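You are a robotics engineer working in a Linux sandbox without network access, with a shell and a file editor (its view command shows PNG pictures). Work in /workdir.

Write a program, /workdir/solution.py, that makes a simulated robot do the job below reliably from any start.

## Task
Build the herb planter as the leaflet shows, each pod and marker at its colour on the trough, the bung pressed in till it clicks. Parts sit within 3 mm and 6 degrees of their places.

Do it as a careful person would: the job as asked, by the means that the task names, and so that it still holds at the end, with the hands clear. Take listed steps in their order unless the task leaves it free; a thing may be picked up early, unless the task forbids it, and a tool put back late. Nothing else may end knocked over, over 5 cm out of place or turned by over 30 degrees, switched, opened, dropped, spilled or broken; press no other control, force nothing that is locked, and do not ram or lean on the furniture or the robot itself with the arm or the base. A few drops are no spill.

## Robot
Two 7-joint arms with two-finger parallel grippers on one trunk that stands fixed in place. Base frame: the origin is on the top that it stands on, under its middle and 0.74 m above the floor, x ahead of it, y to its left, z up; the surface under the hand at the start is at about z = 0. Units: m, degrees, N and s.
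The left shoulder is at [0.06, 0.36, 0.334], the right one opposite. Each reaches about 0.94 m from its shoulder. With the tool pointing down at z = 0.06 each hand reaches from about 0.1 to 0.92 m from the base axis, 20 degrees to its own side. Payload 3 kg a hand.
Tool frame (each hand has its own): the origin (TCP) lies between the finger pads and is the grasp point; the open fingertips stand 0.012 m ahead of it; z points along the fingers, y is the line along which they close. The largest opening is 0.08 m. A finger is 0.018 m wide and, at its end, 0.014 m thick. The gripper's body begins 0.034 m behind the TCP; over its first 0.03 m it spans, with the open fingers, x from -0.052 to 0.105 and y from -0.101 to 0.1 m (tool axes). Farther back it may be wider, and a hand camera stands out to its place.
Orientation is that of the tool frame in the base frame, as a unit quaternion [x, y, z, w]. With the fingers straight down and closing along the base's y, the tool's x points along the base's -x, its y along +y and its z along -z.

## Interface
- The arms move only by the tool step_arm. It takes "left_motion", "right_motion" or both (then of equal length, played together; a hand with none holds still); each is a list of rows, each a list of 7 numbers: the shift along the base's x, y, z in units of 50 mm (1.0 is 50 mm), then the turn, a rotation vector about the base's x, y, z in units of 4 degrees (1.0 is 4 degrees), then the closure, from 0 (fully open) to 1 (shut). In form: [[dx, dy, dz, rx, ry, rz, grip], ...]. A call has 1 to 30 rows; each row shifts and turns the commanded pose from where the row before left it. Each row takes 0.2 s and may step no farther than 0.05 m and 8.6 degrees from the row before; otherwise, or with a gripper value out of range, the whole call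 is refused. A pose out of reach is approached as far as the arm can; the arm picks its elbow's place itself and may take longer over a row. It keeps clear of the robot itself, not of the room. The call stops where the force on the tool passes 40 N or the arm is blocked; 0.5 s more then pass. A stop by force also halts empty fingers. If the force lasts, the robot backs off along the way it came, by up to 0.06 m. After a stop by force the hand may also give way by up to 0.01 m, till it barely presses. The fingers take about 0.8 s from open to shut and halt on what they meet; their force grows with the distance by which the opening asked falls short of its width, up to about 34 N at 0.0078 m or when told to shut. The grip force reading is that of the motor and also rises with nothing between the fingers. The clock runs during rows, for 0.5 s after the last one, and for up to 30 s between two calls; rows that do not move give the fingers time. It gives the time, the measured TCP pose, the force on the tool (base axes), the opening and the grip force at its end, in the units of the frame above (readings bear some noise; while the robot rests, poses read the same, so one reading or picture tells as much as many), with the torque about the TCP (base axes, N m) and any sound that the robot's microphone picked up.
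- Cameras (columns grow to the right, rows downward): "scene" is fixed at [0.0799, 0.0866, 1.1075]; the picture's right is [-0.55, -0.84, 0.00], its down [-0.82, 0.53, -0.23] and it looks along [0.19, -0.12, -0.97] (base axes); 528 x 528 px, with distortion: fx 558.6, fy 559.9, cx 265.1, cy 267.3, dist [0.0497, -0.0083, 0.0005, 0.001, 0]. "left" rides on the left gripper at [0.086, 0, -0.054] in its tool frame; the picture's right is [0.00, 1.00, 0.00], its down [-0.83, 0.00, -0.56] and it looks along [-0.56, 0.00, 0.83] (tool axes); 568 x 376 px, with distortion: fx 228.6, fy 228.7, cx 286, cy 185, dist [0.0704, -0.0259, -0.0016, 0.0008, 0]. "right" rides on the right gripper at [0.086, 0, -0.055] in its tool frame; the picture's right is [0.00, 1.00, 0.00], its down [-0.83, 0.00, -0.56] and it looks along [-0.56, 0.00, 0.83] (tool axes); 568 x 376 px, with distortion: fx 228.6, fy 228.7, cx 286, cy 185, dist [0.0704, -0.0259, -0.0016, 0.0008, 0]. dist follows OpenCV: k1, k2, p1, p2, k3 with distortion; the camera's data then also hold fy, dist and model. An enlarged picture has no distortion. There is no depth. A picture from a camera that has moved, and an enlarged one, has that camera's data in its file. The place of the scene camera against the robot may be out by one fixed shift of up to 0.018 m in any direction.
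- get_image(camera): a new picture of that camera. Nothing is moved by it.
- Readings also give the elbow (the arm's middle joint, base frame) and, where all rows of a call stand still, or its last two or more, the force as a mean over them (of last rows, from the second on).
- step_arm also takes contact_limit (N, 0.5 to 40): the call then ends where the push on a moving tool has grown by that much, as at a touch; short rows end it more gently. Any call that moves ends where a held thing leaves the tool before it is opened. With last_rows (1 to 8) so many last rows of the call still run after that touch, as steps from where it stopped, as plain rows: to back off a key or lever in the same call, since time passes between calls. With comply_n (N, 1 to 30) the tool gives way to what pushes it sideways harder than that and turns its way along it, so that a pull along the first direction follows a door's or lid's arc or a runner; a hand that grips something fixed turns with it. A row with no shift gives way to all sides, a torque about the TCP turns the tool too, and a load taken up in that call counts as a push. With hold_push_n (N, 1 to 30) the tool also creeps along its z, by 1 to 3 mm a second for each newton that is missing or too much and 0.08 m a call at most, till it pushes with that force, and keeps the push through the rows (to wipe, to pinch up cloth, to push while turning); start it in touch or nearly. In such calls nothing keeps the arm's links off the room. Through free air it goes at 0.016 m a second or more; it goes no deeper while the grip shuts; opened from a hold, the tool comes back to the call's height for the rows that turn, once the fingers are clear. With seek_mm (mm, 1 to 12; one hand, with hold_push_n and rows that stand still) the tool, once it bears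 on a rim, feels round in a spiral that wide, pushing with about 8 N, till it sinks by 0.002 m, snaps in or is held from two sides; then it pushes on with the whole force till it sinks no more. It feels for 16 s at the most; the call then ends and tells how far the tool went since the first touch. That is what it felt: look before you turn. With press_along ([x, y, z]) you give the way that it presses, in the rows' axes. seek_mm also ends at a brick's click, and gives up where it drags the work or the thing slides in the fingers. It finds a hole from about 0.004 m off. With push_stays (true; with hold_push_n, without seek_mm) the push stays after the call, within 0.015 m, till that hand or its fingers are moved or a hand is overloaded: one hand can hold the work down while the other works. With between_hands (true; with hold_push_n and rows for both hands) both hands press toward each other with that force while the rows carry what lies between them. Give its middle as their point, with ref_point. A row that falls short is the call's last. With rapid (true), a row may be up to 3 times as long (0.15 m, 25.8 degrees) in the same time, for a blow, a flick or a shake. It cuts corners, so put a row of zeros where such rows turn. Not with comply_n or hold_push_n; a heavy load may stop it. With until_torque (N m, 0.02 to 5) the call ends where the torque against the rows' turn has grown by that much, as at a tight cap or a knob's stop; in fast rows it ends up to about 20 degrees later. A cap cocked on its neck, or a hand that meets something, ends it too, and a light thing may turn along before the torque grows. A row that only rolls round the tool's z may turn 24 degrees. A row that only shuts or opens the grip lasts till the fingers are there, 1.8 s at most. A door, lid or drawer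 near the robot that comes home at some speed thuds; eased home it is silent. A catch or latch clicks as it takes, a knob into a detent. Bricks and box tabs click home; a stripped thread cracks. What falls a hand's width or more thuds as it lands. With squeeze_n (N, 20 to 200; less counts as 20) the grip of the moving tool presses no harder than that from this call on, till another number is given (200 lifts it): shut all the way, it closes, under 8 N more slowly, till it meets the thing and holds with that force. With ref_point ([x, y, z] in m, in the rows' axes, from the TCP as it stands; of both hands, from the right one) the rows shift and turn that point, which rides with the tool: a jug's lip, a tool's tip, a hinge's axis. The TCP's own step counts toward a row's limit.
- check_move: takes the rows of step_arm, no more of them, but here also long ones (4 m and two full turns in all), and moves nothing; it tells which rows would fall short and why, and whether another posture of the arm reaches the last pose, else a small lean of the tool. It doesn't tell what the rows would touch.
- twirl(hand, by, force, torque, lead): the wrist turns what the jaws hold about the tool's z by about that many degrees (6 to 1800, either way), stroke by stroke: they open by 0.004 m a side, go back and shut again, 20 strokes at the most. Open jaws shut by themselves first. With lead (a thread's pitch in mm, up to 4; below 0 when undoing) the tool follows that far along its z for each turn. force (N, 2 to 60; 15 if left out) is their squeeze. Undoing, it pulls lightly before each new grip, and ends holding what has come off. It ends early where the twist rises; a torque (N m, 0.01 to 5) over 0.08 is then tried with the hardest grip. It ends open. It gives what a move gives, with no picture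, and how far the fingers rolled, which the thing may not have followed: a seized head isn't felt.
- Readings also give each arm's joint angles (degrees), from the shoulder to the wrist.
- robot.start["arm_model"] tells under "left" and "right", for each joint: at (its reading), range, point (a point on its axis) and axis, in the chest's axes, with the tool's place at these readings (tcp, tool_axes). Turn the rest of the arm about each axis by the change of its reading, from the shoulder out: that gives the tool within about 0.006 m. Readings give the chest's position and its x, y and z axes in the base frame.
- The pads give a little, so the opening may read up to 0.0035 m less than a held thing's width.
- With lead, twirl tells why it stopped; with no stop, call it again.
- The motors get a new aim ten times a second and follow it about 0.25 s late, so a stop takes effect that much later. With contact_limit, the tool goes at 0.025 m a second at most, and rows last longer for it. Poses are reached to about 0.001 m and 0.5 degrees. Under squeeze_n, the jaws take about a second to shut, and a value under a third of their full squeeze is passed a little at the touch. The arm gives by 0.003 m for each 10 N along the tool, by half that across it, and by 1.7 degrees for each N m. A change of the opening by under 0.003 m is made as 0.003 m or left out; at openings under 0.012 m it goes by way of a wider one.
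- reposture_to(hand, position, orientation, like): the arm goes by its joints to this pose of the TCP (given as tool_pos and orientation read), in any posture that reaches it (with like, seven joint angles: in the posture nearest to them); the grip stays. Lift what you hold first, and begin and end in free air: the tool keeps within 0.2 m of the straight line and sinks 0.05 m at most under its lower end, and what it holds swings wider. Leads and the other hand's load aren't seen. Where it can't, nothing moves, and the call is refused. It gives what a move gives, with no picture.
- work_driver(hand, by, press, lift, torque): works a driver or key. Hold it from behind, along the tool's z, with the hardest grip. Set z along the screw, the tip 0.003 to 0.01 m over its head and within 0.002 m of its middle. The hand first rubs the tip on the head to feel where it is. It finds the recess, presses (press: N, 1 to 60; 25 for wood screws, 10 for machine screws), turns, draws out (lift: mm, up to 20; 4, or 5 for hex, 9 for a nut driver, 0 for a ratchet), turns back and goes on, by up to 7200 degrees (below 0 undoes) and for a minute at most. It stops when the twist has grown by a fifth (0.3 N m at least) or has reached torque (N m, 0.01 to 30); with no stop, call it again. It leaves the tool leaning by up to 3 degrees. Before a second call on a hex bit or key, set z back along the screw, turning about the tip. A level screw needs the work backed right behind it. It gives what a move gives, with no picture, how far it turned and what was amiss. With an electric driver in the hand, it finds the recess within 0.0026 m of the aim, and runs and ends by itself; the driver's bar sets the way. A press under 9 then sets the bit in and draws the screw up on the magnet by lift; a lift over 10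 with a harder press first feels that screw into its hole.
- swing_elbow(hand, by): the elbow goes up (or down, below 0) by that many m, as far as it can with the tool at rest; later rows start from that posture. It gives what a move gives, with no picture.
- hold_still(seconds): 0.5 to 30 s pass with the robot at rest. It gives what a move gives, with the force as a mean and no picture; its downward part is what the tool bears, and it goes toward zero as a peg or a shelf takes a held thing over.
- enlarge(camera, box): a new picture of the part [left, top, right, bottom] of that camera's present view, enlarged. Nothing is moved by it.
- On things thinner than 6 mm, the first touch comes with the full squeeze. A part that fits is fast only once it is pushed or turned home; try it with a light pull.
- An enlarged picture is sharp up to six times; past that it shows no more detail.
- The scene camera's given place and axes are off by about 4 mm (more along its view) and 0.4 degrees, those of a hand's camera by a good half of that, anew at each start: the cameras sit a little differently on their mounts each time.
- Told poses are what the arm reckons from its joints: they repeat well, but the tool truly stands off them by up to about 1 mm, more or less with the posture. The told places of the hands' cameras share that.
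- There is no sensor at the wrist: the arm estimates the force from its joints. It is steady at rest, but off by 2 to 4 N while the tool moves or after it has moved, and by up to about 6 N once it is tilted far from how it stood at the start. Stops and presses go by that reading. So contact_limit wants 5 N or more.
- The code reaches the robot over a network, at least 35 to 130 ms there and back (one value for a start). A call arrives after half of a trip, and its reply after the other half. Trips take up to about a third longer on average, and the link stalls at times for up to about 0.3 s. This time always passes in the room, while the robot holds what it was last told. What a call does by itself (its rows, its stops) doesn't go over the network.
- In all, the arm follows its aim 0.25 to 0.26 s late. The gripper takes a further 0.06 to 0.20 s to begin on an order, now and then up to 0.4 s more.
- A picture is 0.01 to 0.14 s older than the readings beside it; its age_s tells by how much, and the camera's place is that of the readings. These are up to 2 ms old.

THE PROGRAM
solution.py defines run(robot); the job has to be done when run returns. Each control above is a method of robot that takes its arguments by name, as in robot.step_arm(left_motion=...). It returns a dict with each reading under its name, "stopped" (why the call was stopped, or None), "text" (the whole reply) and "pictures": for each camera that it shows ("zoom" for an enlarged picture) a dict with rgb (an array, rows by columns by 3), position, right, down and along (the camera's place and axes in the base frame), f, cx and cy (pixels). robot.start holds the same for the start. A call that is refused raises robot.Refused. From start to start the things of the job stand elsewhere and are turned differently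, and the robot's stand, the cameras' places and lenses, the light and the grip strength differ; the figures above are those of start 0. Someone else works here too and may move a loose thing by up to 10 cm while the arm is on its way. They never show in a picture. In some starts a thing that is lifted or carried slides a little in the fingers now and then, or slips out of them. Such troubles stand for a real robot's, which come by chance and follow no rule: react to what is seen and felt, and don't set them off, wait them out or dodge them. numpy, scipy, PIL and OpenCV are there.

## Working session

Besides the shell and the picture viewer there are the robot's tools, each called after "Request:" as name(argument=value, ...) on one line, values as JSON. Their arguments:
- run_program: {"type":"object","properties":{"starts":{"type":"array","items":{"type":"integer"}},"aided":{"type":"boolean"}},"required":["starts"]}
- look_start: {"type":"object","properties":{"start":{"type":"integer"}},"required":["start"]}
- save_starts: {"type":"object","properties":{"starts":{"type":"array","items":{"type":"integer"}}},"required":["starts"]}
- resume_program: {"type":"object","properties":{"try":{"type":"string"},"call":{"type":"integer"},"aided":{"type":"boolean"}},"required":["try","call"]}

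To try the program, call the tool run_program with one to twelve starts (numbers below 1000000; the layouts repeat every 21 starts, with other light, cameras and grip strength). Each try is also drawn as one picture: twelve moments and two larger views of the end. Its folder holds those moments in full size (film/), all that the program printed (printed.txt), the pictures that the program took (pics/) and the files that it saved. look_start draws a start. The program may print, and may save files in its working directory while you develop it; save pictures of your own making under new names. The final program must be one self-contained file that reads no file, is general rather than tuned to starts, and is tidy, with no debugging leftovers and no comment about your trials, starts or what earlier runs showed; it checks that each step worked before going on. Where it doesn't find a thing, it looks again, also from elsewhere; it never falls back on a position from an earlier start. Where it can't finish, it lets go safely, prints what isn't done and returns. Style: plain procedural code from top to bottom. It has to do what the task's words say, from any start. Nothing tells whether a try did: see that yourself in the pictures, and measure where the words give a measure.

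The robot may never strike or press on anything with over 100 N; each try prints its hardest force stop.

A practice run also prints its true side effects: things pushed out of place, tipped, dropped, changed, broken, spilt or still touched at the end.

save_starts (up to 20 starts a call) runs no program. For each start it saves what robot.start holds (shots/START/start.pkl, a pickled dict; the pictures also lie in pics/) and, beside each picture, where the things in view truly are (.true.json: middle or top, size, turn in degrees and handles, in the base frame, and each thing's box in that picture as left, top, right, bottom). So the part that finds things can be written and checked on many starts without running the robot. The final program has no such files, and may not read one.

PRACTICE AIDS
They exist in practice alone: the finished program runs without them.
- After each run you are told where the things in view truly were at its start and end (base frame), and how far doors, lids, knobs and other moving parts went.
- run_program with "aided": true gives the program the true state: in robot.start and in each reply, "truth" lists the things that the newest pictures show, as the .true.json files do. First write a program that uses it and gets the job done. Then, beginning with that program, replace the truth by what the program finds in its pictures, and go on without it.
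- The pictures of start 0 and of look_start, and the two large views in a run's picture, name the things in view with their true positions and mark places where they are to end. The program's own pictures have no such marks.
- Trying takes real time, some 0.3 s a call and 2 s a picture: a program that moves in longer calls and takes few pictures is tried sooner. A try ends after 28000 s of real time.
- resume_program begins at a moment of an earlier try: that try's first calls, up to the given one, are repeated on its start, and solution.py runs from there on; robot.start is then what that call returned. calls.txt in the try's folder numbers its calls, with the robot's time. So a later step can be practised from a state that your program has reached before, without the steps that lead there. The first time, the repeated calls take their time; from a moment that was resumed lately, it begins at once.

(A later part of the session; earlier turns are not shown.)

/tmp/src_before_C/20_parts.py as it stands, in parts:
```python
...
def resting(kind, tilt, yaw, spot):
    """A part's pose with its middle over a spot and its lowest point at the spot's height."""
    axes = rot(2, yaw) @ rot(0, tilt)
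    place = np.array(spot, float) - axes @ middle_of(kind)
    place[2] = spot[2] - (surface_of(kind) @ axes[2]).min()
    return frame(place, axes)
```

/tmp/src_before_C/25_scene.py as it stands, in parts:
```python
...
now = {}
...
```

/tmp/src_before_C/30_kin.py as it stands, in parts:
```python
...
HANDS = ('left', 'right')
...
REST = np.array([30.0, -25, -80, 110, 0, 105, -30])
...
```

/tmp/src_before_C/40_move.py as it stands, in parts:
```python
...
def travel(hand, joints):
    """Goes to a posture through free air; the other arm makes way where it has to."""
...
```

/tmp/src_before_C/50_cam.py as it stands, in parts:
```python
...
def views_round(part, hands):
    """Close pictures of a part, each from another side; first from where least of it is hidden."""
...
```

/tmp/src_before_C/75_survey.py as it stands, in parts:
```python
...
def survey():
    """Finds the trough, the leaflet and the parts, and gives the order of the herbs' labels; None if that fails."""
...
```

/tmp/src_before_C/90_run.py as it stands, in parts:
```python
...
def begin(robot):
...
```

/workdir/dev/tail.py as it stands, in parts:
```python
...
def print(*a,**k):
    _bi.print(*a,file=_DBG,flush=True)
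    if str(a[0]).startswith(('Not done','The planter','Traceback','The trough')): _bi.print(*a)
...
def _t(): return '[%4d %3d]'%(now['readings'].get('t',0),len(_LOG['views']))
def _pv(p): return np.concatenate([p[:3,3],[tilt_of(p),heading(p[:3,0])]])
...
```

View /workdir/dev/v.png

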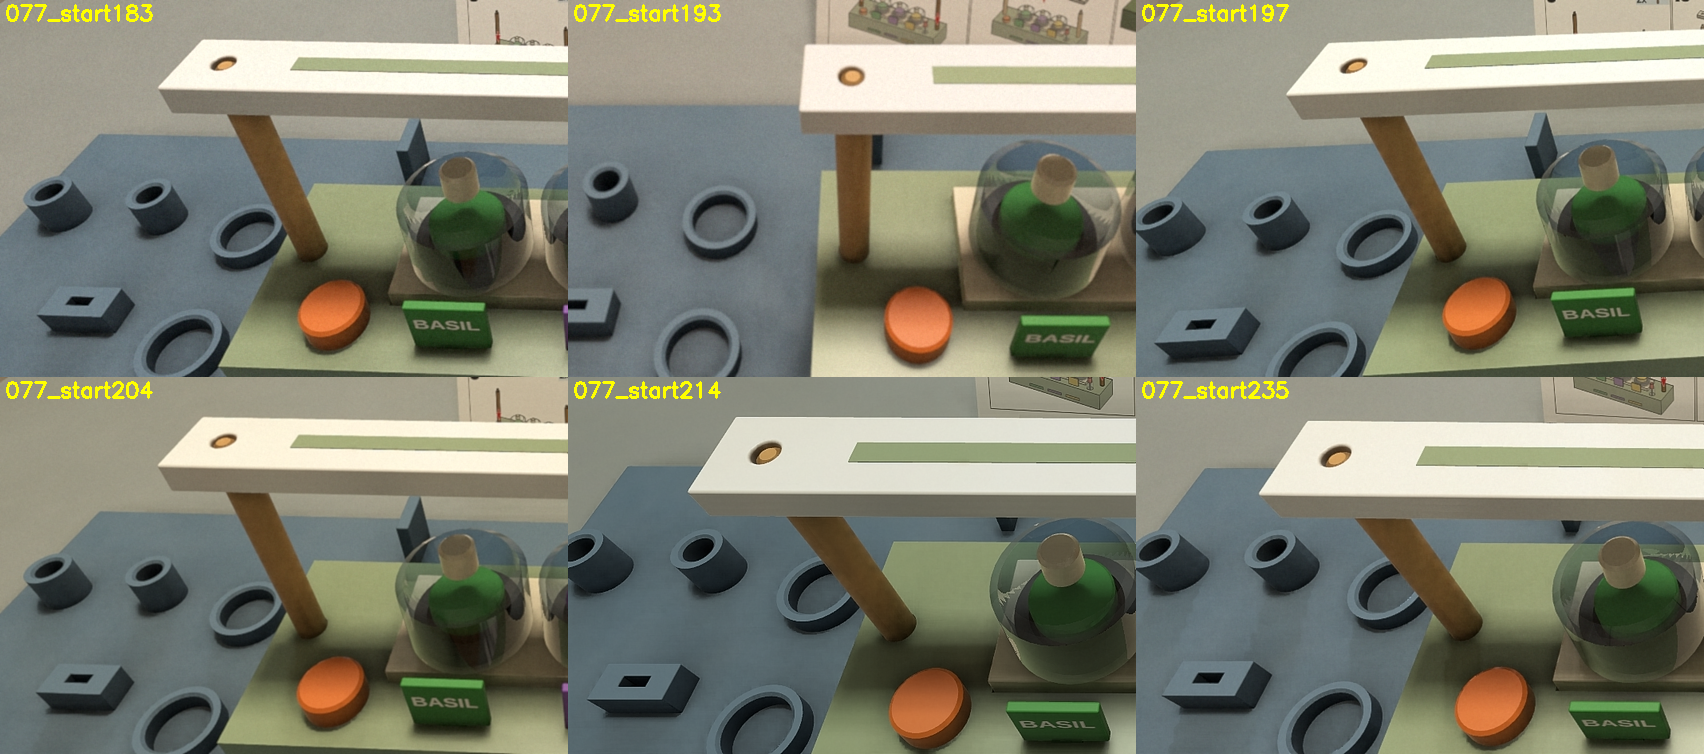

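Request:
run_program(starts=[205,206,207,208,209,210,211,212,213,215,216,217])

```text
start 205: the program ran to its end; ended at 993 s after 539 calls; force stops 0; side effects: none; picture: runs/078_start205/film.png
truly, at the start (base frame, m): herb planter trough middle [0.349, -0.144, 0.041], turned -94.0 degrees; pot plate middle [0.235, -0.137, 0.018], turned -94.0 degrees; pot basket middle [0.258, -0.358, 0.038], turned -78.0 degrees; seedling dome middle [0.21, -0.521, 0.037], turned -3.0 degrees; basil pod middle [0.346, 0.081, 0.042], turned -94.0 degrees; basil marker middle [0.315, 0.149, 0.034], turned -94.0 degrees; pot basket middle [0.333, -0.379, 0.038], turned -94.0 degrees; seedling dome middle [0.327, -0.474, 0.037], turned -94.0 degrees; thyme pod middle [0.464, 0.084, 0.042], turned 93.0 degrees; thyme marker middle [0.37, 0.145, 0.034], turned -94.0 degrees; pot basket middle [0.455, -0.405, 0.038], turned 170.0 degrees; seedling dome middle [0.441, -0.557, 0.033], turned -14.0 degrees; chives pod middle [0.219, 0.097, 0.042], turned 29.0 degrees; chives marker middle [0.26, 0.152, 0.034], turned -94.0 degrees; gauge tube middle [0.279, 0.216, 0.052], turned -94.0 degrees; level float middle [0.344, 0.212, 0.06], turned -94.0 degrees
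truly, at the end (base frame, m): herb planter trough middle [0.348, -0.144, 0.041], turned -94.0 degrees; pot plate middle [0.357, -0.145, 0.074], turned -94.0 degrees; pot basket middle [0.353, -0.211, 0.063], turned -18.0 degrees; seedling dome middle [0.352, -0.21, 0.108], turned 84.0 degrees; basil pod middle [0.36, -0.079, 0.071], turned -95.0 degrees; basil marker middle [0.314, -0.076, 0.079], turned -94.0 degrees; pot basket middle [0.357, -0.145, 0.063], turned -80.0 degrees; seedling dome middle [0.357, -0.144, 0.108], turned -30.0 degrees; thyme pod middle [0.356, -0.144, 0.071], turned 43.0 degrees; thyme marker middle [0.31, -0.142, 0.079], turned -94.0 degrees; pot basket middle [0.361, -0.079, 0.063], turned -163.0 degrees; seedling dome middle [0.36, -0.079, 0.108], turned 45.0 degrees; chives pod middle [0.353, -0.21, 0.071], turned 25.0 degrees; chives marker middle [0.306, -0.207, 0.079], turned -93.0 degrees; gauge tube middle [0.311, -0.263, 0.06], turned 40.0 degrees; level float middle [0.311, -0.263, 0.068], turned -65.0 degrees
The planter is built.

start 206: the program ran to its end; ended at 1157 s after 623 calls; force stops 0; side effects: none; picture: runs/078_start206/film.png
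truly, at the start (base frame, m): herb planter trough middle [0.358, -0.149, 0.041], turned -91.0 degrees; pot plate middle [0.244, -0.146, 0.018], turned -91.0 degrees; pot basket middle [0.259, -0.381, 0.038], turned -91.0 degrees; seedling dome middle [0.255, -0.51, 0.037], turned 43.0 degrees; basil pod middle [0.389, 0.048, 0.042], turned -10.0 degrees; basil marker middle [0.311, 0.143, 0.034], turned -91.0 degrees; pot basket middle [0.351, -0.383, 0.038], turned -91.0 degrees; seedling dome middle [0.349, -0.478, 0.037], turned -91.0 degrees; thyme pod middle [0.453, 0.068, 0.042], turned 147.0 degrees; thyme marker middle [0.366, 0.141, 0.034], turned -91.0 degrees; pot basket middle [0.443, -0.386, 0.038], turned -91.0 degrees; seedling dome middle [0.512, -0.472, 0.035], turned -25.0 degrees; chives pod middle [0.27, 0.078, 0.042], turned -91.0 degrees; chives marker middle [0.256, 0.144, 0.034], turned -91.0 degrees; gauge tube middle [0.273, 0.208, 0.052], turned -91.0 degrees; level float middle [0.338, 0.207, 0.06], turned -91.0 degrees
truly, at the end (base frame, m): herb planter trough middle [0.357, -0.145, 0.041], turned -92.0 degrees; pot plate middle [0.365, -0.145, 0.074], turned -92.0 degrees; pot basket middle [0.364, -0.21, 0.063], turned -58.0 degrees; seedling dome middle [0.364, -0.21, 0.108], turned 100.0 degrees; basil pod middle [0.367, -0.079, 0.071], turned -11.0 degrees; basil marker middle [0.32, -0.078, 0.079], turned -92.0 degrees; pot basket middle [0.366, -0.145, 0.063], turned -21.0 degrees; seedling dome middle [0.366, -0.145, 0.108], turned -22.0 degrees; thyme pod middle [0.366, -0.144, 0.071], turned 128.0 degrees; thyme marker middle [0.318, -0.144, 0.079], turned -92.0 degrees; pot basket middle [0.367, -0.079, 0.063],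 turned -52.0 degrees; seedling dome middle [0.367, -0.08, 0.108], turned 0.0 degrees; chives pod middle [0.363, -0.209, 0.071], turned -101.0 degrees; chives marker middle [0.316, -0.21, 0.079], turned -92.0 degrees; gauge tube middle [0.324, -0.265, 0.06], turned 35.0 degrees; level float middle [0.324, -0.265, 0.068], turned 146.0 degrees
Setback: the bung stuck 6 mm short of its seat.
Setback: the dome does not sit right.
The planter is built.

start 207: the program ran to its end; ended at 1098 s after 570 calls; force stops 0; side effects: none; picture: runs/078_start207/film.png
truly, at the start (base frame, m): herb planter trough middle [0.288, -0.087, 0.041], turned -88.0 degrees; pot plate middle [0.174, -0.09, 0.018], turned -88.0 degrees; pot basket middle [0.196, -0.314, 0.038], turned -35.0 degrees; seedling dome middle [0.169, -0.438, 0.037], turned 62.0 degrees; basil pod middle [0.264, 0.137, 0.042], turned -88.0 degrees; basil marker middle [0.227, 0.201, 0.034], turned -88.0 degrees; pot basket middle [0.294, -0.322, 0.038], turned -88.0 degrees; seedling dome middle [0.313, -0.445, 0.037], turned -91.0 degrees; thyme pod middle [0.421, 0.184, 0.042], turned -63.0 degrees; thyme marker middle [0.282, 0.203, 0.034], turned -88.0 degrees; pot basket middle [0.386, -0.319, 0.038], turned -88.0 degrees; chives pod middle [0.189, 0.135, 0.042], turned -88.0 degrees; chives marker middle [0.172, 0.2, 0.034], turned -88.0 degrees; gauge tube middle [0.185, 0.265, 0.052], turned -88.0 degrees; level float middle [0.25, 0.267, 0.06], turned -88.0 degrees; lamp post middle [0.352, 0.205, 0.095], turned -88.0 degrees
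truly, at the end (base frame, m): herb planter trough middle [0.286, -0.085, 0.041], turned -88.0 degrees; pot plate middle [0.295, -0.085, 0.074], turned -88.0 degrees; pot basket middle [0.297, -0.151, 0.063], turned -8.0 degrees; seedling dome middle [0.296, -0.151, 0.108], turned 78.0 degrees; basil pod middle [0.293, -0.019, 0.071], turned -79.0 degrees; basil marker middle [0.245, -0.02, 0.079], turned -88.0 degrees; pot basket middle [0.294, -0.085, 0.063], turned -54.0 degrees; seedling dome middle [0.294, -0.085, 0.108], turned -40.0 degrees; thyme pod middle [0.294, -0.084, 0.071], turned -82.0 degrees; thyme marker middle [0.248, -0.086, 0.079], turned -88.0 degrees; pot basket middle [0.292, -0.019, 0.063], turned -19.0 degrees; seedling dome middle [0.292, -0.019, 0.108], turned 33.0 degrees; chives pod middle [0.296, -0.15, 0.071], turned -77.0 degrees; chives marker middle [0.249, -0.152, 0.079], turned 92.0 degrees; gauge tube middle [0.26, -0.207, 0.06], turned -110.0 degrees; level float middle [0.26, -0.207, 0.068], turned 110.0 degrees
The planter is built.

start 208: the program ran to its end; ended at 977 s after 537 calls; force stops 0; side effects: none; picture: runs/078_start208/film.png
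truly, at the start (base frame, m): herb planter trough middle [0.357, -0.135, 0.041], turned -88.0 degrees; pot plate middle [0.217, -0.12, 0.018], turned -67.0 degrees; pot basket middle [0.224, -0.384, 0.038], turned -89.0 degrees; seedling dome middle [0.232, -0.501, 0.037], turned 160.0 degrees; basil pod middle [0.331, 0.089, 0.042], turned -88.0 degrees; basil marker middle [0.294, 0.153, 0.034], turned -88.0 degrees; pot basket middle [0.364, -0.37, 0.038], turned -88.0 degrees; seedling dome middle [0.353, -0.538, 0.034], turned -14.0 degrees; thyme pod middle [0.441, 0.081, 0.042], turned 154.0 degrees; thyme marker middle [0.349, 0.155, 0.034], turned -88.0 degrees; pot basket middle [0.436, -0.344, 0.038], turned 3.0 degrees; seedling dome middle [0.459, -0.462, 0.037], turned -88.0 degrees; chives pod middle [0.217, 0.027, 0.042], turned -2.0 degrees; chives marker middle [0.239, 0.151, 0.034], turned -88.0 degrees; gauge tube middle [0.252, 0.216, 0.052], turned -88.0 degrees; level float middle [0.317, 0.219, 0.06], turned -88.0 degrees
truly, at the end (base frame, m): herb planter trough middle [0.356, -0.136, 0.041], turned -88.0 degrees; pot plate middle [0.365, -0.135, 0.074], turned -88.0 degrees; pot basket middle [0.367, -0.201, 0.063], turned -5.0 degrees; seedling dome middle [0.367, -0.201, 0.108], turned -129.0 degrees; basil pod middle [0.362, -0.07, 0.071], turned -122.0 degrees; basil marker middle [0.316, -0.071, 0.079], turned -88.0 degrees; pot basket middle [0.365, -0.135, 0.063], turned -29.0 degrees; seedling dome middle [0.364, -0.135, 0.108], turned -14.0 degrees; thyme pod middle [0.364, -0.135, 0.071], turned 143.0 degrees; thyme marker middle [0.318, -0.137, 0.079], turned -88.0 degrees; pot basket middle [0.363, -0.069, 0.063],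 turned 48.0 degrees; seedling dome middle [0.362, -0.068, 0.108], turned -65.0 degrees; chives pod middle [0.367, -0.201, 0.071], turned -17.0 degrees; chives marker middle [0.319, -0.203, 0.079], turned -88.0 degrees; gauge tube middle [0.331, -0.258, 0.06], turned 44.0 degrees; level float middle [0.331, -0.258, 0.068], turned -113.0 degrees
The planter is built.

start 209: the program ran to its end; ended at 965 s after 532 calls; force stops 0; side effects: none; picture: runs/078_start209/film.png
truly, at the start (base frame, m): herb planter trough middle [0.36, -0.114, 0.041], turned -91.0 degrees; pot plate middle [0.203, -0.105, 0.017], turned -46.0 degrees; pot basket middle [0.228, -0.336, 0.038], turned 164.0 degrees; seedling dome middle [0.254, -0.516, 0.034], turned -22.0 degrees; basil pod middle [0.344, 0.111, 0.042], turned -91.0 degrees; basil marker middle [0.31, 0.176, 0.034], turned -91.0 degrees; pot basket middle [0.37, -0.333, 0.038], turned 37.0 degrees; seedling dome middle [0.36, -0.424, 0.037], turned 91.0 degrees; thyme pod middle [0.457, 0.092, 0.042], turned 156.0 degrees; thyme marker middle [0.365, 0.176, 0.034], turned -91.0 degrees; pot basket middle [0.474, -0.364, 0.038], turned -87.0 degrees; seedling dome middle [0.458, -0.481, 0.037], turned 25.0 degrees; chives pod middle [0.245, 0.051, 0.042], turned -158.0 degrees; chives marker middle [0.255, 0.177, 0.034], turned -91.0 degrees; gauge tube middle [0.27, 0.242, 0.052], turned -91.0 degrees; level float middle [0.335, 0.241, 0.06], turned -91.0 degrees
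truly, at the end (base frame, m): herb planter trough middle [0.36, -0.114, 0.041], turned -90.0 degrees; pot plate middle [0.368, -0.115, 0.074], turned -90.0 degrees; pot basket middle [0.367, -0.18, 0.063], turned -165.0 degrees; seedling dome middle [0.368, -0.18, 0.108], turned 96.0 degrees; basil pod middle [0.369, -0.048, 0.071], turned -110.0 degrees; basil marker middle [0.322, -0.048, 0.079], turned -90.0 degrees; pot basket middle [0.369, -0.115, 0.063], turned 127.0 degrees; seedling dome middle [0.369, -0.114, 0.108], turned 169.0 degrees; thyme pod middle [0.368, -0.115, 0.071], turned 131.0 degrees; thyme marker middle [0.321, -0.114, 0.079], turned -90.0 degrees; pot basket middle [0.369, -0.049, 0.063], turned -54.0 degrees; seedling dome middle [0.369, -0.048, 0.108], turned 53.0 degrees; chives pod middle [0.367, -0.18, 0.071], turned -136.0 degrees; chives marker middle [0.321, -0.18, 0.079], turned -91.0 degrees; gauge tube middle [0.329, -0.235, 0.06], turned 41.0 degrees; level float middle [0.329, -0.235, 0.068], turned -69.0 degrees
The planter is built.

start 210: the program ran to its end; ended at 1000 s after 563 calls; force stops 0; side effects: none; picture: runs/078_start210/film.png
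truly, at the start (base frame, m): herb planter trough middle [0.348, -0.083, 0.041], turned -87.0 degrees; pot plate middle [0.204, -0.101, 0.018], turned 79.0 degrees; pot basket middle [0.291, -0.34, 0.038], turned -77.0 degrees; seedling dome middle [0.258, -0.475, 0.037], turned 178.0 degrees; basil pod middle [0.319, 0.141, 0.042], turned -87.0 degrees; basil marker middle [0.28, 0.204, 0.034], turned -87.0 degrees; pot basket middle [0.221, -0.336, 0.038], turned 93.0 degrees; seedling dome middle [0.358, -0.452, 0.037], turned -9.0 degrees; thyme pod middle [0.46, 0.18, 0.042], turned -155.0 degrees; thyme marker middle [0.335, 0.207, 0.034], turned -87.0 degrees; pot basket middle [0.37, -0.299, 0.038], turned 141.0 degrees; seedling dome middle [0.489, -0.418, 0.037], turned -102.0 degrees; chives pod middle [0.254, 0.062, 0.042], turned -102.0 degrees; chives marker middle [0.225, 0.201, 0.034], turned -87.0 degrees; gauge tube middle [0.237, 0.267, 0.052], turned -87.0 degrees; level float middle [0.302, 0.27, 0.06], turned -87.0 degrees
truly, at the end (base frame, m): herb planter trough middle [0.347, -0.083, 0.041], turned -87.0 degrees; pot plate middle [0.355, -0.083, 0.074], turned 93.0 degrees; pot basket middle [0.355, -0.083, 0.063], turned -41.0 degrees; seedling dome middle [0.358, -0.148, 0.108], turned -93.0 degrees; basil pod middle [0.352, -0.017, 0.071], turned -121.0 degrees; basil marker middle [0.305, -0.019, 0.079], turned -88.0 degrees; pot basket middle [0.359, -0.149, 0.063], turned 144.0 degrees; seedling dome middle [0.355, -0.082, 0.108], turned 81.0 degrees; thyme pod middle [0.354, -0.082, 0.071], turned 163.0 degrees; thyme marker middle [0.308, -0.085, 0.079], turned -87.0 degrees; pot basket middle [0.353, -0.017, 0.063], turned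 -125.0 degrees; seedling dome middle [0.352, -0.016, 0.108], turned -73.0 degrees; chives pod middle [0.358, -0.148, 0.071], turned -118.0 degrees; chives marker middle [0.311, -0.151, 0.079], turned -87.0 degrees; gauge tube middle [0.323, -0.206, 0.06], turned 2.0 degrees; level float middle [0.323, -0.205, 0.068], turned -98.0 degrees
Setback: the basket is not where it was.
The planter is built.

start 211: the program ran to its end; ended at 992 s after 533 calls; force stops 0; side effects: none; picture: runs/078_start211/film.png
truly, at the start (base frame, m): herb planter trough middle [0.364, -0.108, 0.041], turned -88.0 degrees; pot plate middle [0.25, -0.111, 0.018], turned -88.0 degrees; pot basket middle [0.278, -0.346, 0.038], turned -88.0 degrees; seedling dome middle [0.242, -0.441, 0.037], turned 42.0 degrees; basil pod middle [0.368, 0.099, 0.042], turned -30.0 degrees; basil marker middle [0.301, 0.18, 0.034], turned -88.0 degrees; pot basket middle [0.459, -0.417, 0.038], turned -15.0 degrees; seedling dome middle [0.378, -0.509, 0.034], turned 9.0 degrees; thyme pod middle [0.473, 0.15, 0.042], turned -86.0 degrees; thyme marker middle [0.356, 0.182, 0.034], turned -88.0 degrees; pot basket middle [0.45, -0.322, 0.038], turned -15.0 degrees; seedling dome middle [0.471, -0.506, 0.034], turned 17.0 degrees; chives pod middle [0.228, 0.051, 0.042], turned 66.0 degrees; chives marker middle [0.246, 0.179, 0.034], turned -88.0 degrees; gauge tube middle [0.259, 0.244, 0.052], turned -88.0 degrees; level float middle [0.324, 0.246, 0.06], turned -88.0 degrees
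truly, at the end (base frame, m): herb planter trough middle [0.363, -0.108, 0.041], turned -88.0 degrees; pot plate middle [0.371, -0.108, 0.074], turned -88.0 degrees; pot basket middle [0.373, -0.174, 0.063], turned -70.0 degrees; seedling dome middle [0.373, -0.174, 0.108], turned 97.0 degrees; basil pod middle [0.368, -0.042, 0.071], turned -61.0 degrees; basil marker middle [0.322, -0.043, 0.079], turned -88.0 degrees; pot basket middle [0.368, -0.041, 0.063], turned -12.0 degrees; seedling dome middle [0.371, -0.106, 0.108], turned 55.0 degrees; thyme pod middle [0.371, -0.107, 0.071], turned -127.0 degrees; thyme marker middle [0.324, -0.109, 0.079], turned -88.0 degrees; pot basket middle [0.371, -0.107, 0.063], turned 32.0 degrees; seedling dome middle [0.368, -0.042, 0.108], turned 141.0 degrees; chives pod middle [0.373, -0.173, 0.071], turned 86.0 degrees; chives marker middle [0.326, -0.175, 0.079], turned -88.0 degrees; gauge tube middle [0.337, -0.229, 0.06], turned 116.0 degrees; level float middle [0.337, -0.23, 0.068], turned -66.0 degrees
The planter is built.

start 212: the program ran to its end; ended at 1237 s after 510 calls; force stops 0; side effects: none; picture: runs/078_start212/film.png
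truly, at the start (base frame, m): herb planter trough middle [0.362, -0.133, 0.041], turned -91.0 degrees; pot plate middle [0.258, -0.111, 0.018], turned -96.0 degrees; pot basket middle [0.264, -0.366, 0.038], turned -91.0 degrees; seedling dome middle [0.265, -0.494, 0.037], turned 121.0 degrees; basil pod middle [0.35, 0.092, 0.042], turned -91.0 degrees; basil marker middle [0.316, 0.158, 0.034], turned -91.0 degrees; pot basket middle [0.356, -0.368, 0.038], turned -91.0 degrees; seedling dome middle [0.354, -0.463, 0.037], turned -91.0 degrees; thyme pod middle [0.456, 0.076, 0.042], turned -26.0 degrees; thyme marker middle [0.371, 0.157, 0.034], turned -91.0 degrees; pot basket middle [0.485, -0.365, 0.038], turned 149.0 degrees; seedling dome middle [0.447, -0.54, 0.033], turned 36.0 degrees; chives pod middle [0.222, 0.087, 0.042], turned 69.0 degrees; chives marker middle [0.261, 0.16, 0.034], turned -91.0 degrees; gauge tube middle [0.278, 0.224, 0.052], turned -91.0 degrees; level float middle [0.343, 0.223, 0.06], turned -91.0 degrees
truly, at the end (base frame, m): herb planter trough middle [0.362, -0.133, 0.041], turned -91.0 degrees; pot plate middle [0.37, -0.133, 0.074], turned -91.0 degrees; pot basket middle [0.369, -0.2, 0.063], turned -35.0 degrees; seedling dome middle [0.37, -0.133, 0.108], turned -166.0 degrees; basil pod middle [0.371, -0.068, 0.071], turned -93.0 degrees; basil marker middle [0.316, 0.158, 0.034], turned -91.0 degrees; pot basket middle [0.371, -0.133, 0.063], turned -44.0 degrees; seedling dome middle [0.372, -0.067, 0.108], turned -67.0 degrees; thyme pod middle [0.37, -0.134, 0.071], turned -72.0 degrees; thyme marker middle [0.371, 0.157, 0.034], turned -91.0 degrees; pot basket middle [0.372, -0.067, 0.063], turned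 -168.0 degrees; seedling dome middle [0.527, -0.416, 0.029], turned 127.0 degrees; chives pod middle [0.368, -0.199, 0.071], turned 10.0 degrees; chives marker middle [0.261, 0.16, 0.034], turned -91.0 degrees; gauge tube middle [0.278, 0.224, 0.052], turned -91.0 degrees; level float middle [0.343, 0.223, 0.06], turned -91.0 degrees
Setback: the dome has slipped out of the fingers.
Setback: the dome is nowhere to be seen.
Setback: the dome is nowhere to be seen.
Setback: the dome is nowhere to be seen.
Setback: the dome is nowhere to be seen.
Setback: the dome is nowhere to be seen.
Setback: the dome is nowhere to be seen.
Setback: the dome is nowhere to be seen.
Setback: the dome is nowhere to be seen.
Setback: the dome is nowhere to be seen.
Setback: the dome is nowhere to be seen.
Setback: the dome is nowhere to be seen.
Setback: the dome is nowhere to be seen.
Setback: the dome is nowhere to be seen.
Setback: the dome is nowhere to be seen.
Setback: the dome is nowhere to be seen.
Setback: the dome is nowhere to be seen.
Not done: dome, green marker, purple marker, yellow marker, bung, tube, float, post, post, bar.

start 213: the program ran to its end; ended at 1146 s after 586 calls; force stops 0; side effects: none; picture: runs/078_start213/film.png
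truly, at the start (base frame, m): herb planter trough middle [0.362, 0.001, 0.041], turned -89.0 degrees; pot plate middle [0.248, -0.002, 0.018], turned -89.0 degrees; pot basket middle [0.248, -0.241, 0.038], turned 85.0 degrees; seedling dome middle [0.24, -0.349, 0.037], turned -83.0 degrees; basil pod middle [0.338, 0.225, 0.042], turned -89.0 degrees; basil marker middle [0.302, 0.289, 0.034], turned -89.0 degrees; pot basket middle [0.351, -0.211, 0.038], turned -97.0 degrees; seedling dome middle [0.368, -0.329, 0.037], turned -89.0 degrees; thyme pod middle [0.482, 0.238, 0.042], turned -60.0 degrees; thyme marker middle [0.357, 0.291, 0.034], turned -89.0 degrees; pot basket middle [0.438, -0.255, 0.038], turned 8.0 degrees; seedling dome middle [0.521, -0.367, 0.034], turned -23.0 degrees; chives pod middle [0.213, 0.228, 0.042], turned -39.0 degrees; chives marker middle [0.247, 0.288, 0.034], turned -89.0 degrees; gauge tube middle [0.26, 0.353, 0.052], turned -89.0 degrees; level float middle [0.325, 0.355, 0.06], turned -89.0 degrees
truly, at the end (base frame, m): herb planter trough middle [0.361, 0.001, 0.041], turned -89.0 degrees; pot plate middle [0.369, 0.001, 0.074], turned -89.0 degrees; pot basket middle [0.371, -0.065, 0.063], turned 113.0 degrees; seedling dome middle [0.371, -0.066, 0.108], turned -2.0 degrees; basil pod middle [0.368, 0.068, 0.071], turned -101.0 degrees; basil marker middle [0.321, 0.066, 0.079], turned -89.0 degrees; pot basket middle [0.369, 0.001, 0.063], turned -86.0 degrees; seedling dome middle [0.369, 0.002, 0.108], turned -84.0 degrees; thyme pod middle [0.369, 0.002, 0.071], turned -65.0 degrees; thyme marker middle [0.322, 0.0, 0.079], turned -88.0 degrees; pot basket middle [0.367, 0.067, 0.063], turned 66.0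 degrees; seedling dome middle [0.367, 0.067, 0.108], turned 65.0 degrees; chives pod middle [0.371, -0.064, 0.071], turned -62.0 degrees; chives marker middle [0.324, -0.066, 0.079], turned -89.0 degrees; gauge tube middle [0.335, -0.121, 0.06], turned -7.0 degrees; level float middle [0.334, -0.121, 0.068], turned 114.0 degrees
Setback: the bung has to be taken another way.
The planter is built.

start 215: the program ran to its end; ended at 1008 s after 591 calls; force stops 1, the hardest at 40 N; side effects: none; picture: runs/078_start215/film.png
truly, at the start (base frame, m): herb planter trough middle [0.353, -0.109, 0.041], turned -87.0 degrees; pot plate middle [0.216, -0.12, 0.018], turned -110.0 degrees; pot basket middle [0.313, -0.334, 0.038], turned -165.0 degrees; seedling dome middle [0.219, -0.514, 0.032], turned -12.0 degrees; basil pod middle [0.323, 0.115, 0.042], turned -87.0 degrees; basil marker middle [0.285, 0.178, 0.034], turned -87.0 degrees; pot basket middle [0.272, -0.423, 0.038], turned -75.0 degrees; seedling dome middle [0.377, -0.486, 0.037], turned 52.0 degrees; thyme pod middle [0.398, 0.119, 0.042], turned -87.0 degrees; thyme marker middle [0.34, 0.181, 0.034], turned -87.0 degrees; pot basket middle [0.468, -0.322, 0.038], turned 89.0 degrees; seedling dome middle [0.486, -0.422, 0.037], turned 34.0 degrees; chives pod middle [0.226, 0.081, 0.042], turned -70.0 degrees; chives marker middle [0.23, 0.176, 0.034], turned -87.0 degrees; gauge tube middle [0.242, 0.241, 0.052], turned -87.0 degrees; level float middle [0.307, 0.245, 0.06], turned -87.0 degrees
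truly, at the end (base frame, m): herb planter trough middle [0.352, -0.108, 0.041], turned -87.0 degrees; pot plate middle [0.36, -0.108, 0.074], turned -87.0 degrees; pot basket middle [0.36, -0.108, 0.063], turned 177.0 degrees; seedling dome middle [0.364, -0.174, 0.108], turned -87.0 degrees; basil pod middle [0.357, -0.042, 0.071], turned -123.0 degrees; basil marker middle [0.31, -0.045, 0.079], turned -87.0 degrees; pot basket middle [0.364, -0.174, 0.063], turned -69.0 degrees; seedling dome middle [0.361, -0.107, 0.108], turned 102.0 degrees; thyme pod middle [0.36, -0.107, 0.071], turned -135.0 degrees; thyme marker middle [0.313, -0.111, 0.079], turned -87.0 degrees; pot basket middle [0.357, -0.042, 0.063], turned 165.0 degrees; seedling dome middle [0.357, -0.041, 0.108], turned 82.0 degrees; chives pod middle [0.364, -0.173, 0.071], turned -158.0 degrees; chives marker middle [0.317, -0.176, 0.079], turned -87.0 degrees; gauge tube middle [0.328, -0.231, 0.06], turned 124.0 degrees; level float middle [0.328, -0.231, 0.068], turned -64.0 degrees
Setback: the purple marker stuck 3 mm short of its seat.
The planter is built.

start 216: the program ran to its end; ended at 1341 s after 688 calls; force stops 0; side effects: none; picture: runs/078_start216/film.png
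truly, at the start (base frame, m): herb planter trough middle [0.289, -0.176, 0.041], turned -87.0 degrees; pot plate middle [0.157, -0.114, 0.018], turned -88.0 degrees; pot basket middle [0.186, -0.359, 0.038], turned 76.0 degrees; seedling dome middle [0.22, -0.564, 0.037], turned -2.0 degrees; basil pod middle [0.26, 0.048, 0.042], turned -87.0 degrees; basil marker middle [0.222, 0.111, 0.034], turned -87.0 degrees; pot basket middle [0.3, -0.41, 0.038], turned -87.0 degrees; seedling dome middle [0.305, -0.505, 0.037], turned -87.0 degrees; thyme pod middle [0.405, 0.064, 0.042], turned -14.0 degrees; thyme marker middle [0.277, 0.114, 0.034], turned -87.0 degrees; pot basket middle [0.439, -0.386, 0.038], turned -69.0 degrees; chives pod middle [0.185, 0.044, 0.042], turned -87.0 degrees; chives marker middle [0.167, 0.109, 0.034], turned -87.0 degrees; gauge tube middle [0.179, 0.174, 0.052], turned -87.0 degrees; level float middle [0.244, 0.178, 0.06], turned -87.0 degrees; lamp post middle [0.347, 0.118, 0.095], turned -87.0 degrees
truly, at the end (base frame, m): herb planter trough middle [0.29, -0.175, 0.041], turned -87.0 degrees; pot plate middle [0.297, -0.175, 0.074], turned -87.0 degrees; pot basket middle [0.297, -0.175, 0.063], turned 176.0 degrees; seedling dome middle [0.301, -0.241, 0.108], turned -119.0 degrees; basil pod middle [0.294, -0.11, 0.071], turned -73.0 degrees; basil marker middle [0.247, -0.112, 0.079], turned 93.0 degrees; pot basket middle [0.301, -0.242, 0.063], turned -120.0 degrees; seedling dome middle [0.297, -0.175, 0.108], turned -33.0 degrees; thyme pod middle [0.297, -0.176, 0.071], turned 6.0 degrees; thyme marker middle [0.251, -0.178, 0.079], turned -87.0 degrees; pot basket middle [0.295, -0.109, 0.063], turned -33.0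 degrees; seedling dome middle [0.295, -0.109, 0.108], turned 7.0 degrees; chives pod middle [0.301, -0.241, 0.071], turned -76.0 degrees; chives marker middle [0.254, -0.243, 0.079], turned 93.0 degrees; gauge tube middle [0.266, -0.298, 0.06], turned 105.0 degrees; level float middle [0.266, -0.298, 0.068], turned -38.0 degrees
Setback: the basket has slipped out of the fingers.
Setback: the right hand was held up on its way down.
Setback: the right hand was held up on its way down.
The planter is built.

start 217: the program ran to its end; ended at 998 s after 558 calls; force stops 0; side effects: none; picture: runs/078_start217/film.png
truly, at the start (base frame, m): herb planter trough middle [0.362, -0.143, 0.041], turned -90.0 degrees; pot plate middle [0.221, -0.165, 0.018], turned 65.0 degrees; pot basket middle [0.289, -0.375, 0.038], turned -102.0 degrees; seedling dome middle [0.264, -0.526, 0.037], turned 123.0 degrees; basil pod middle [0.344, 0.082, 0.042], turned -90.0 degrees; basil marker middle [0.309, 0.147, 0.034], turned -90.0 degrees; pot basket middle [0.362, -0.378, 0.038], turned -90.0 degrees; seedling dome middle [0.37, -0.493, 0.037], turned 17.0 degrees; thyme pod middle [0.464, 0.087, 0.042], turned -157.0 degrees; thyme marker middle [0.364, 0.147, 0.034], turned -90.0 degrees; pot basket middle [0.493, -0.392, 0.038], turned 94.0 degrees; seedling dome middle [0.53, -0.495, 0.033], turned 140.0 degrees; chives pod middle [0.248, 0.01, 0.042], turned -27.0 degrees; chives marker middle [0.254, 0.147, 0.034], turned -90.0 degrees; gauge tube middle [0.268, 0.212, 0.052], turned -90.0 degrees; level float middle [0.333, 0.212, 0.06], turned -90.0 degrees
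truly, at the end (base frame, m): herb planter trough middle [0.361, -0.143, 0.041], turned -90.0 degrees; pot plate middle [0.369, -0.143, 0.074], turned 90.0 degrees; pot basket middle [0.37, -0.209, 0.063], turned -45.0 degrees; seedling dome middle [0.37, -0.208, 0.108], turned 162.0 degrees; basil pod middle [0.369, -0.077, 0.071], turned -106.0 degrees; basil marker middle [0.322, -0.077, 0.079], turned -90.0 degrees; pot basket middle [0.37, -0.143, 0.063], turned -27.0 degrees; seedling dome middle [0.37, -0.142, 0.108], turned 75.0 degrees; thyme pod middle [0.37, -0.142, 0.071], turned 177.0 degrees; thyme marker middle [0.323, -0.143, 0.079], turned -90.0 degrees; pot basket middle [0.369, -0.077, 0.063], turned 134.0 degrees; seedling dome middle [0.369, -0.076, 0.108], turned 171.0 degrees; chives pod middle [0.369, -0.208, 0.071], turned -80.0 degrees; chives marker middle [0.323, -0.209, 0.079], turned -90.0 degrees; gauge tube middle [0.332, -0.264, 0.06], turned 33.0 degrees; level float middle [0.332, -0.264, 0.068], turned -48.0 degrees
Setback: the basket has slipped out of the fingers.
The planter is built.
```

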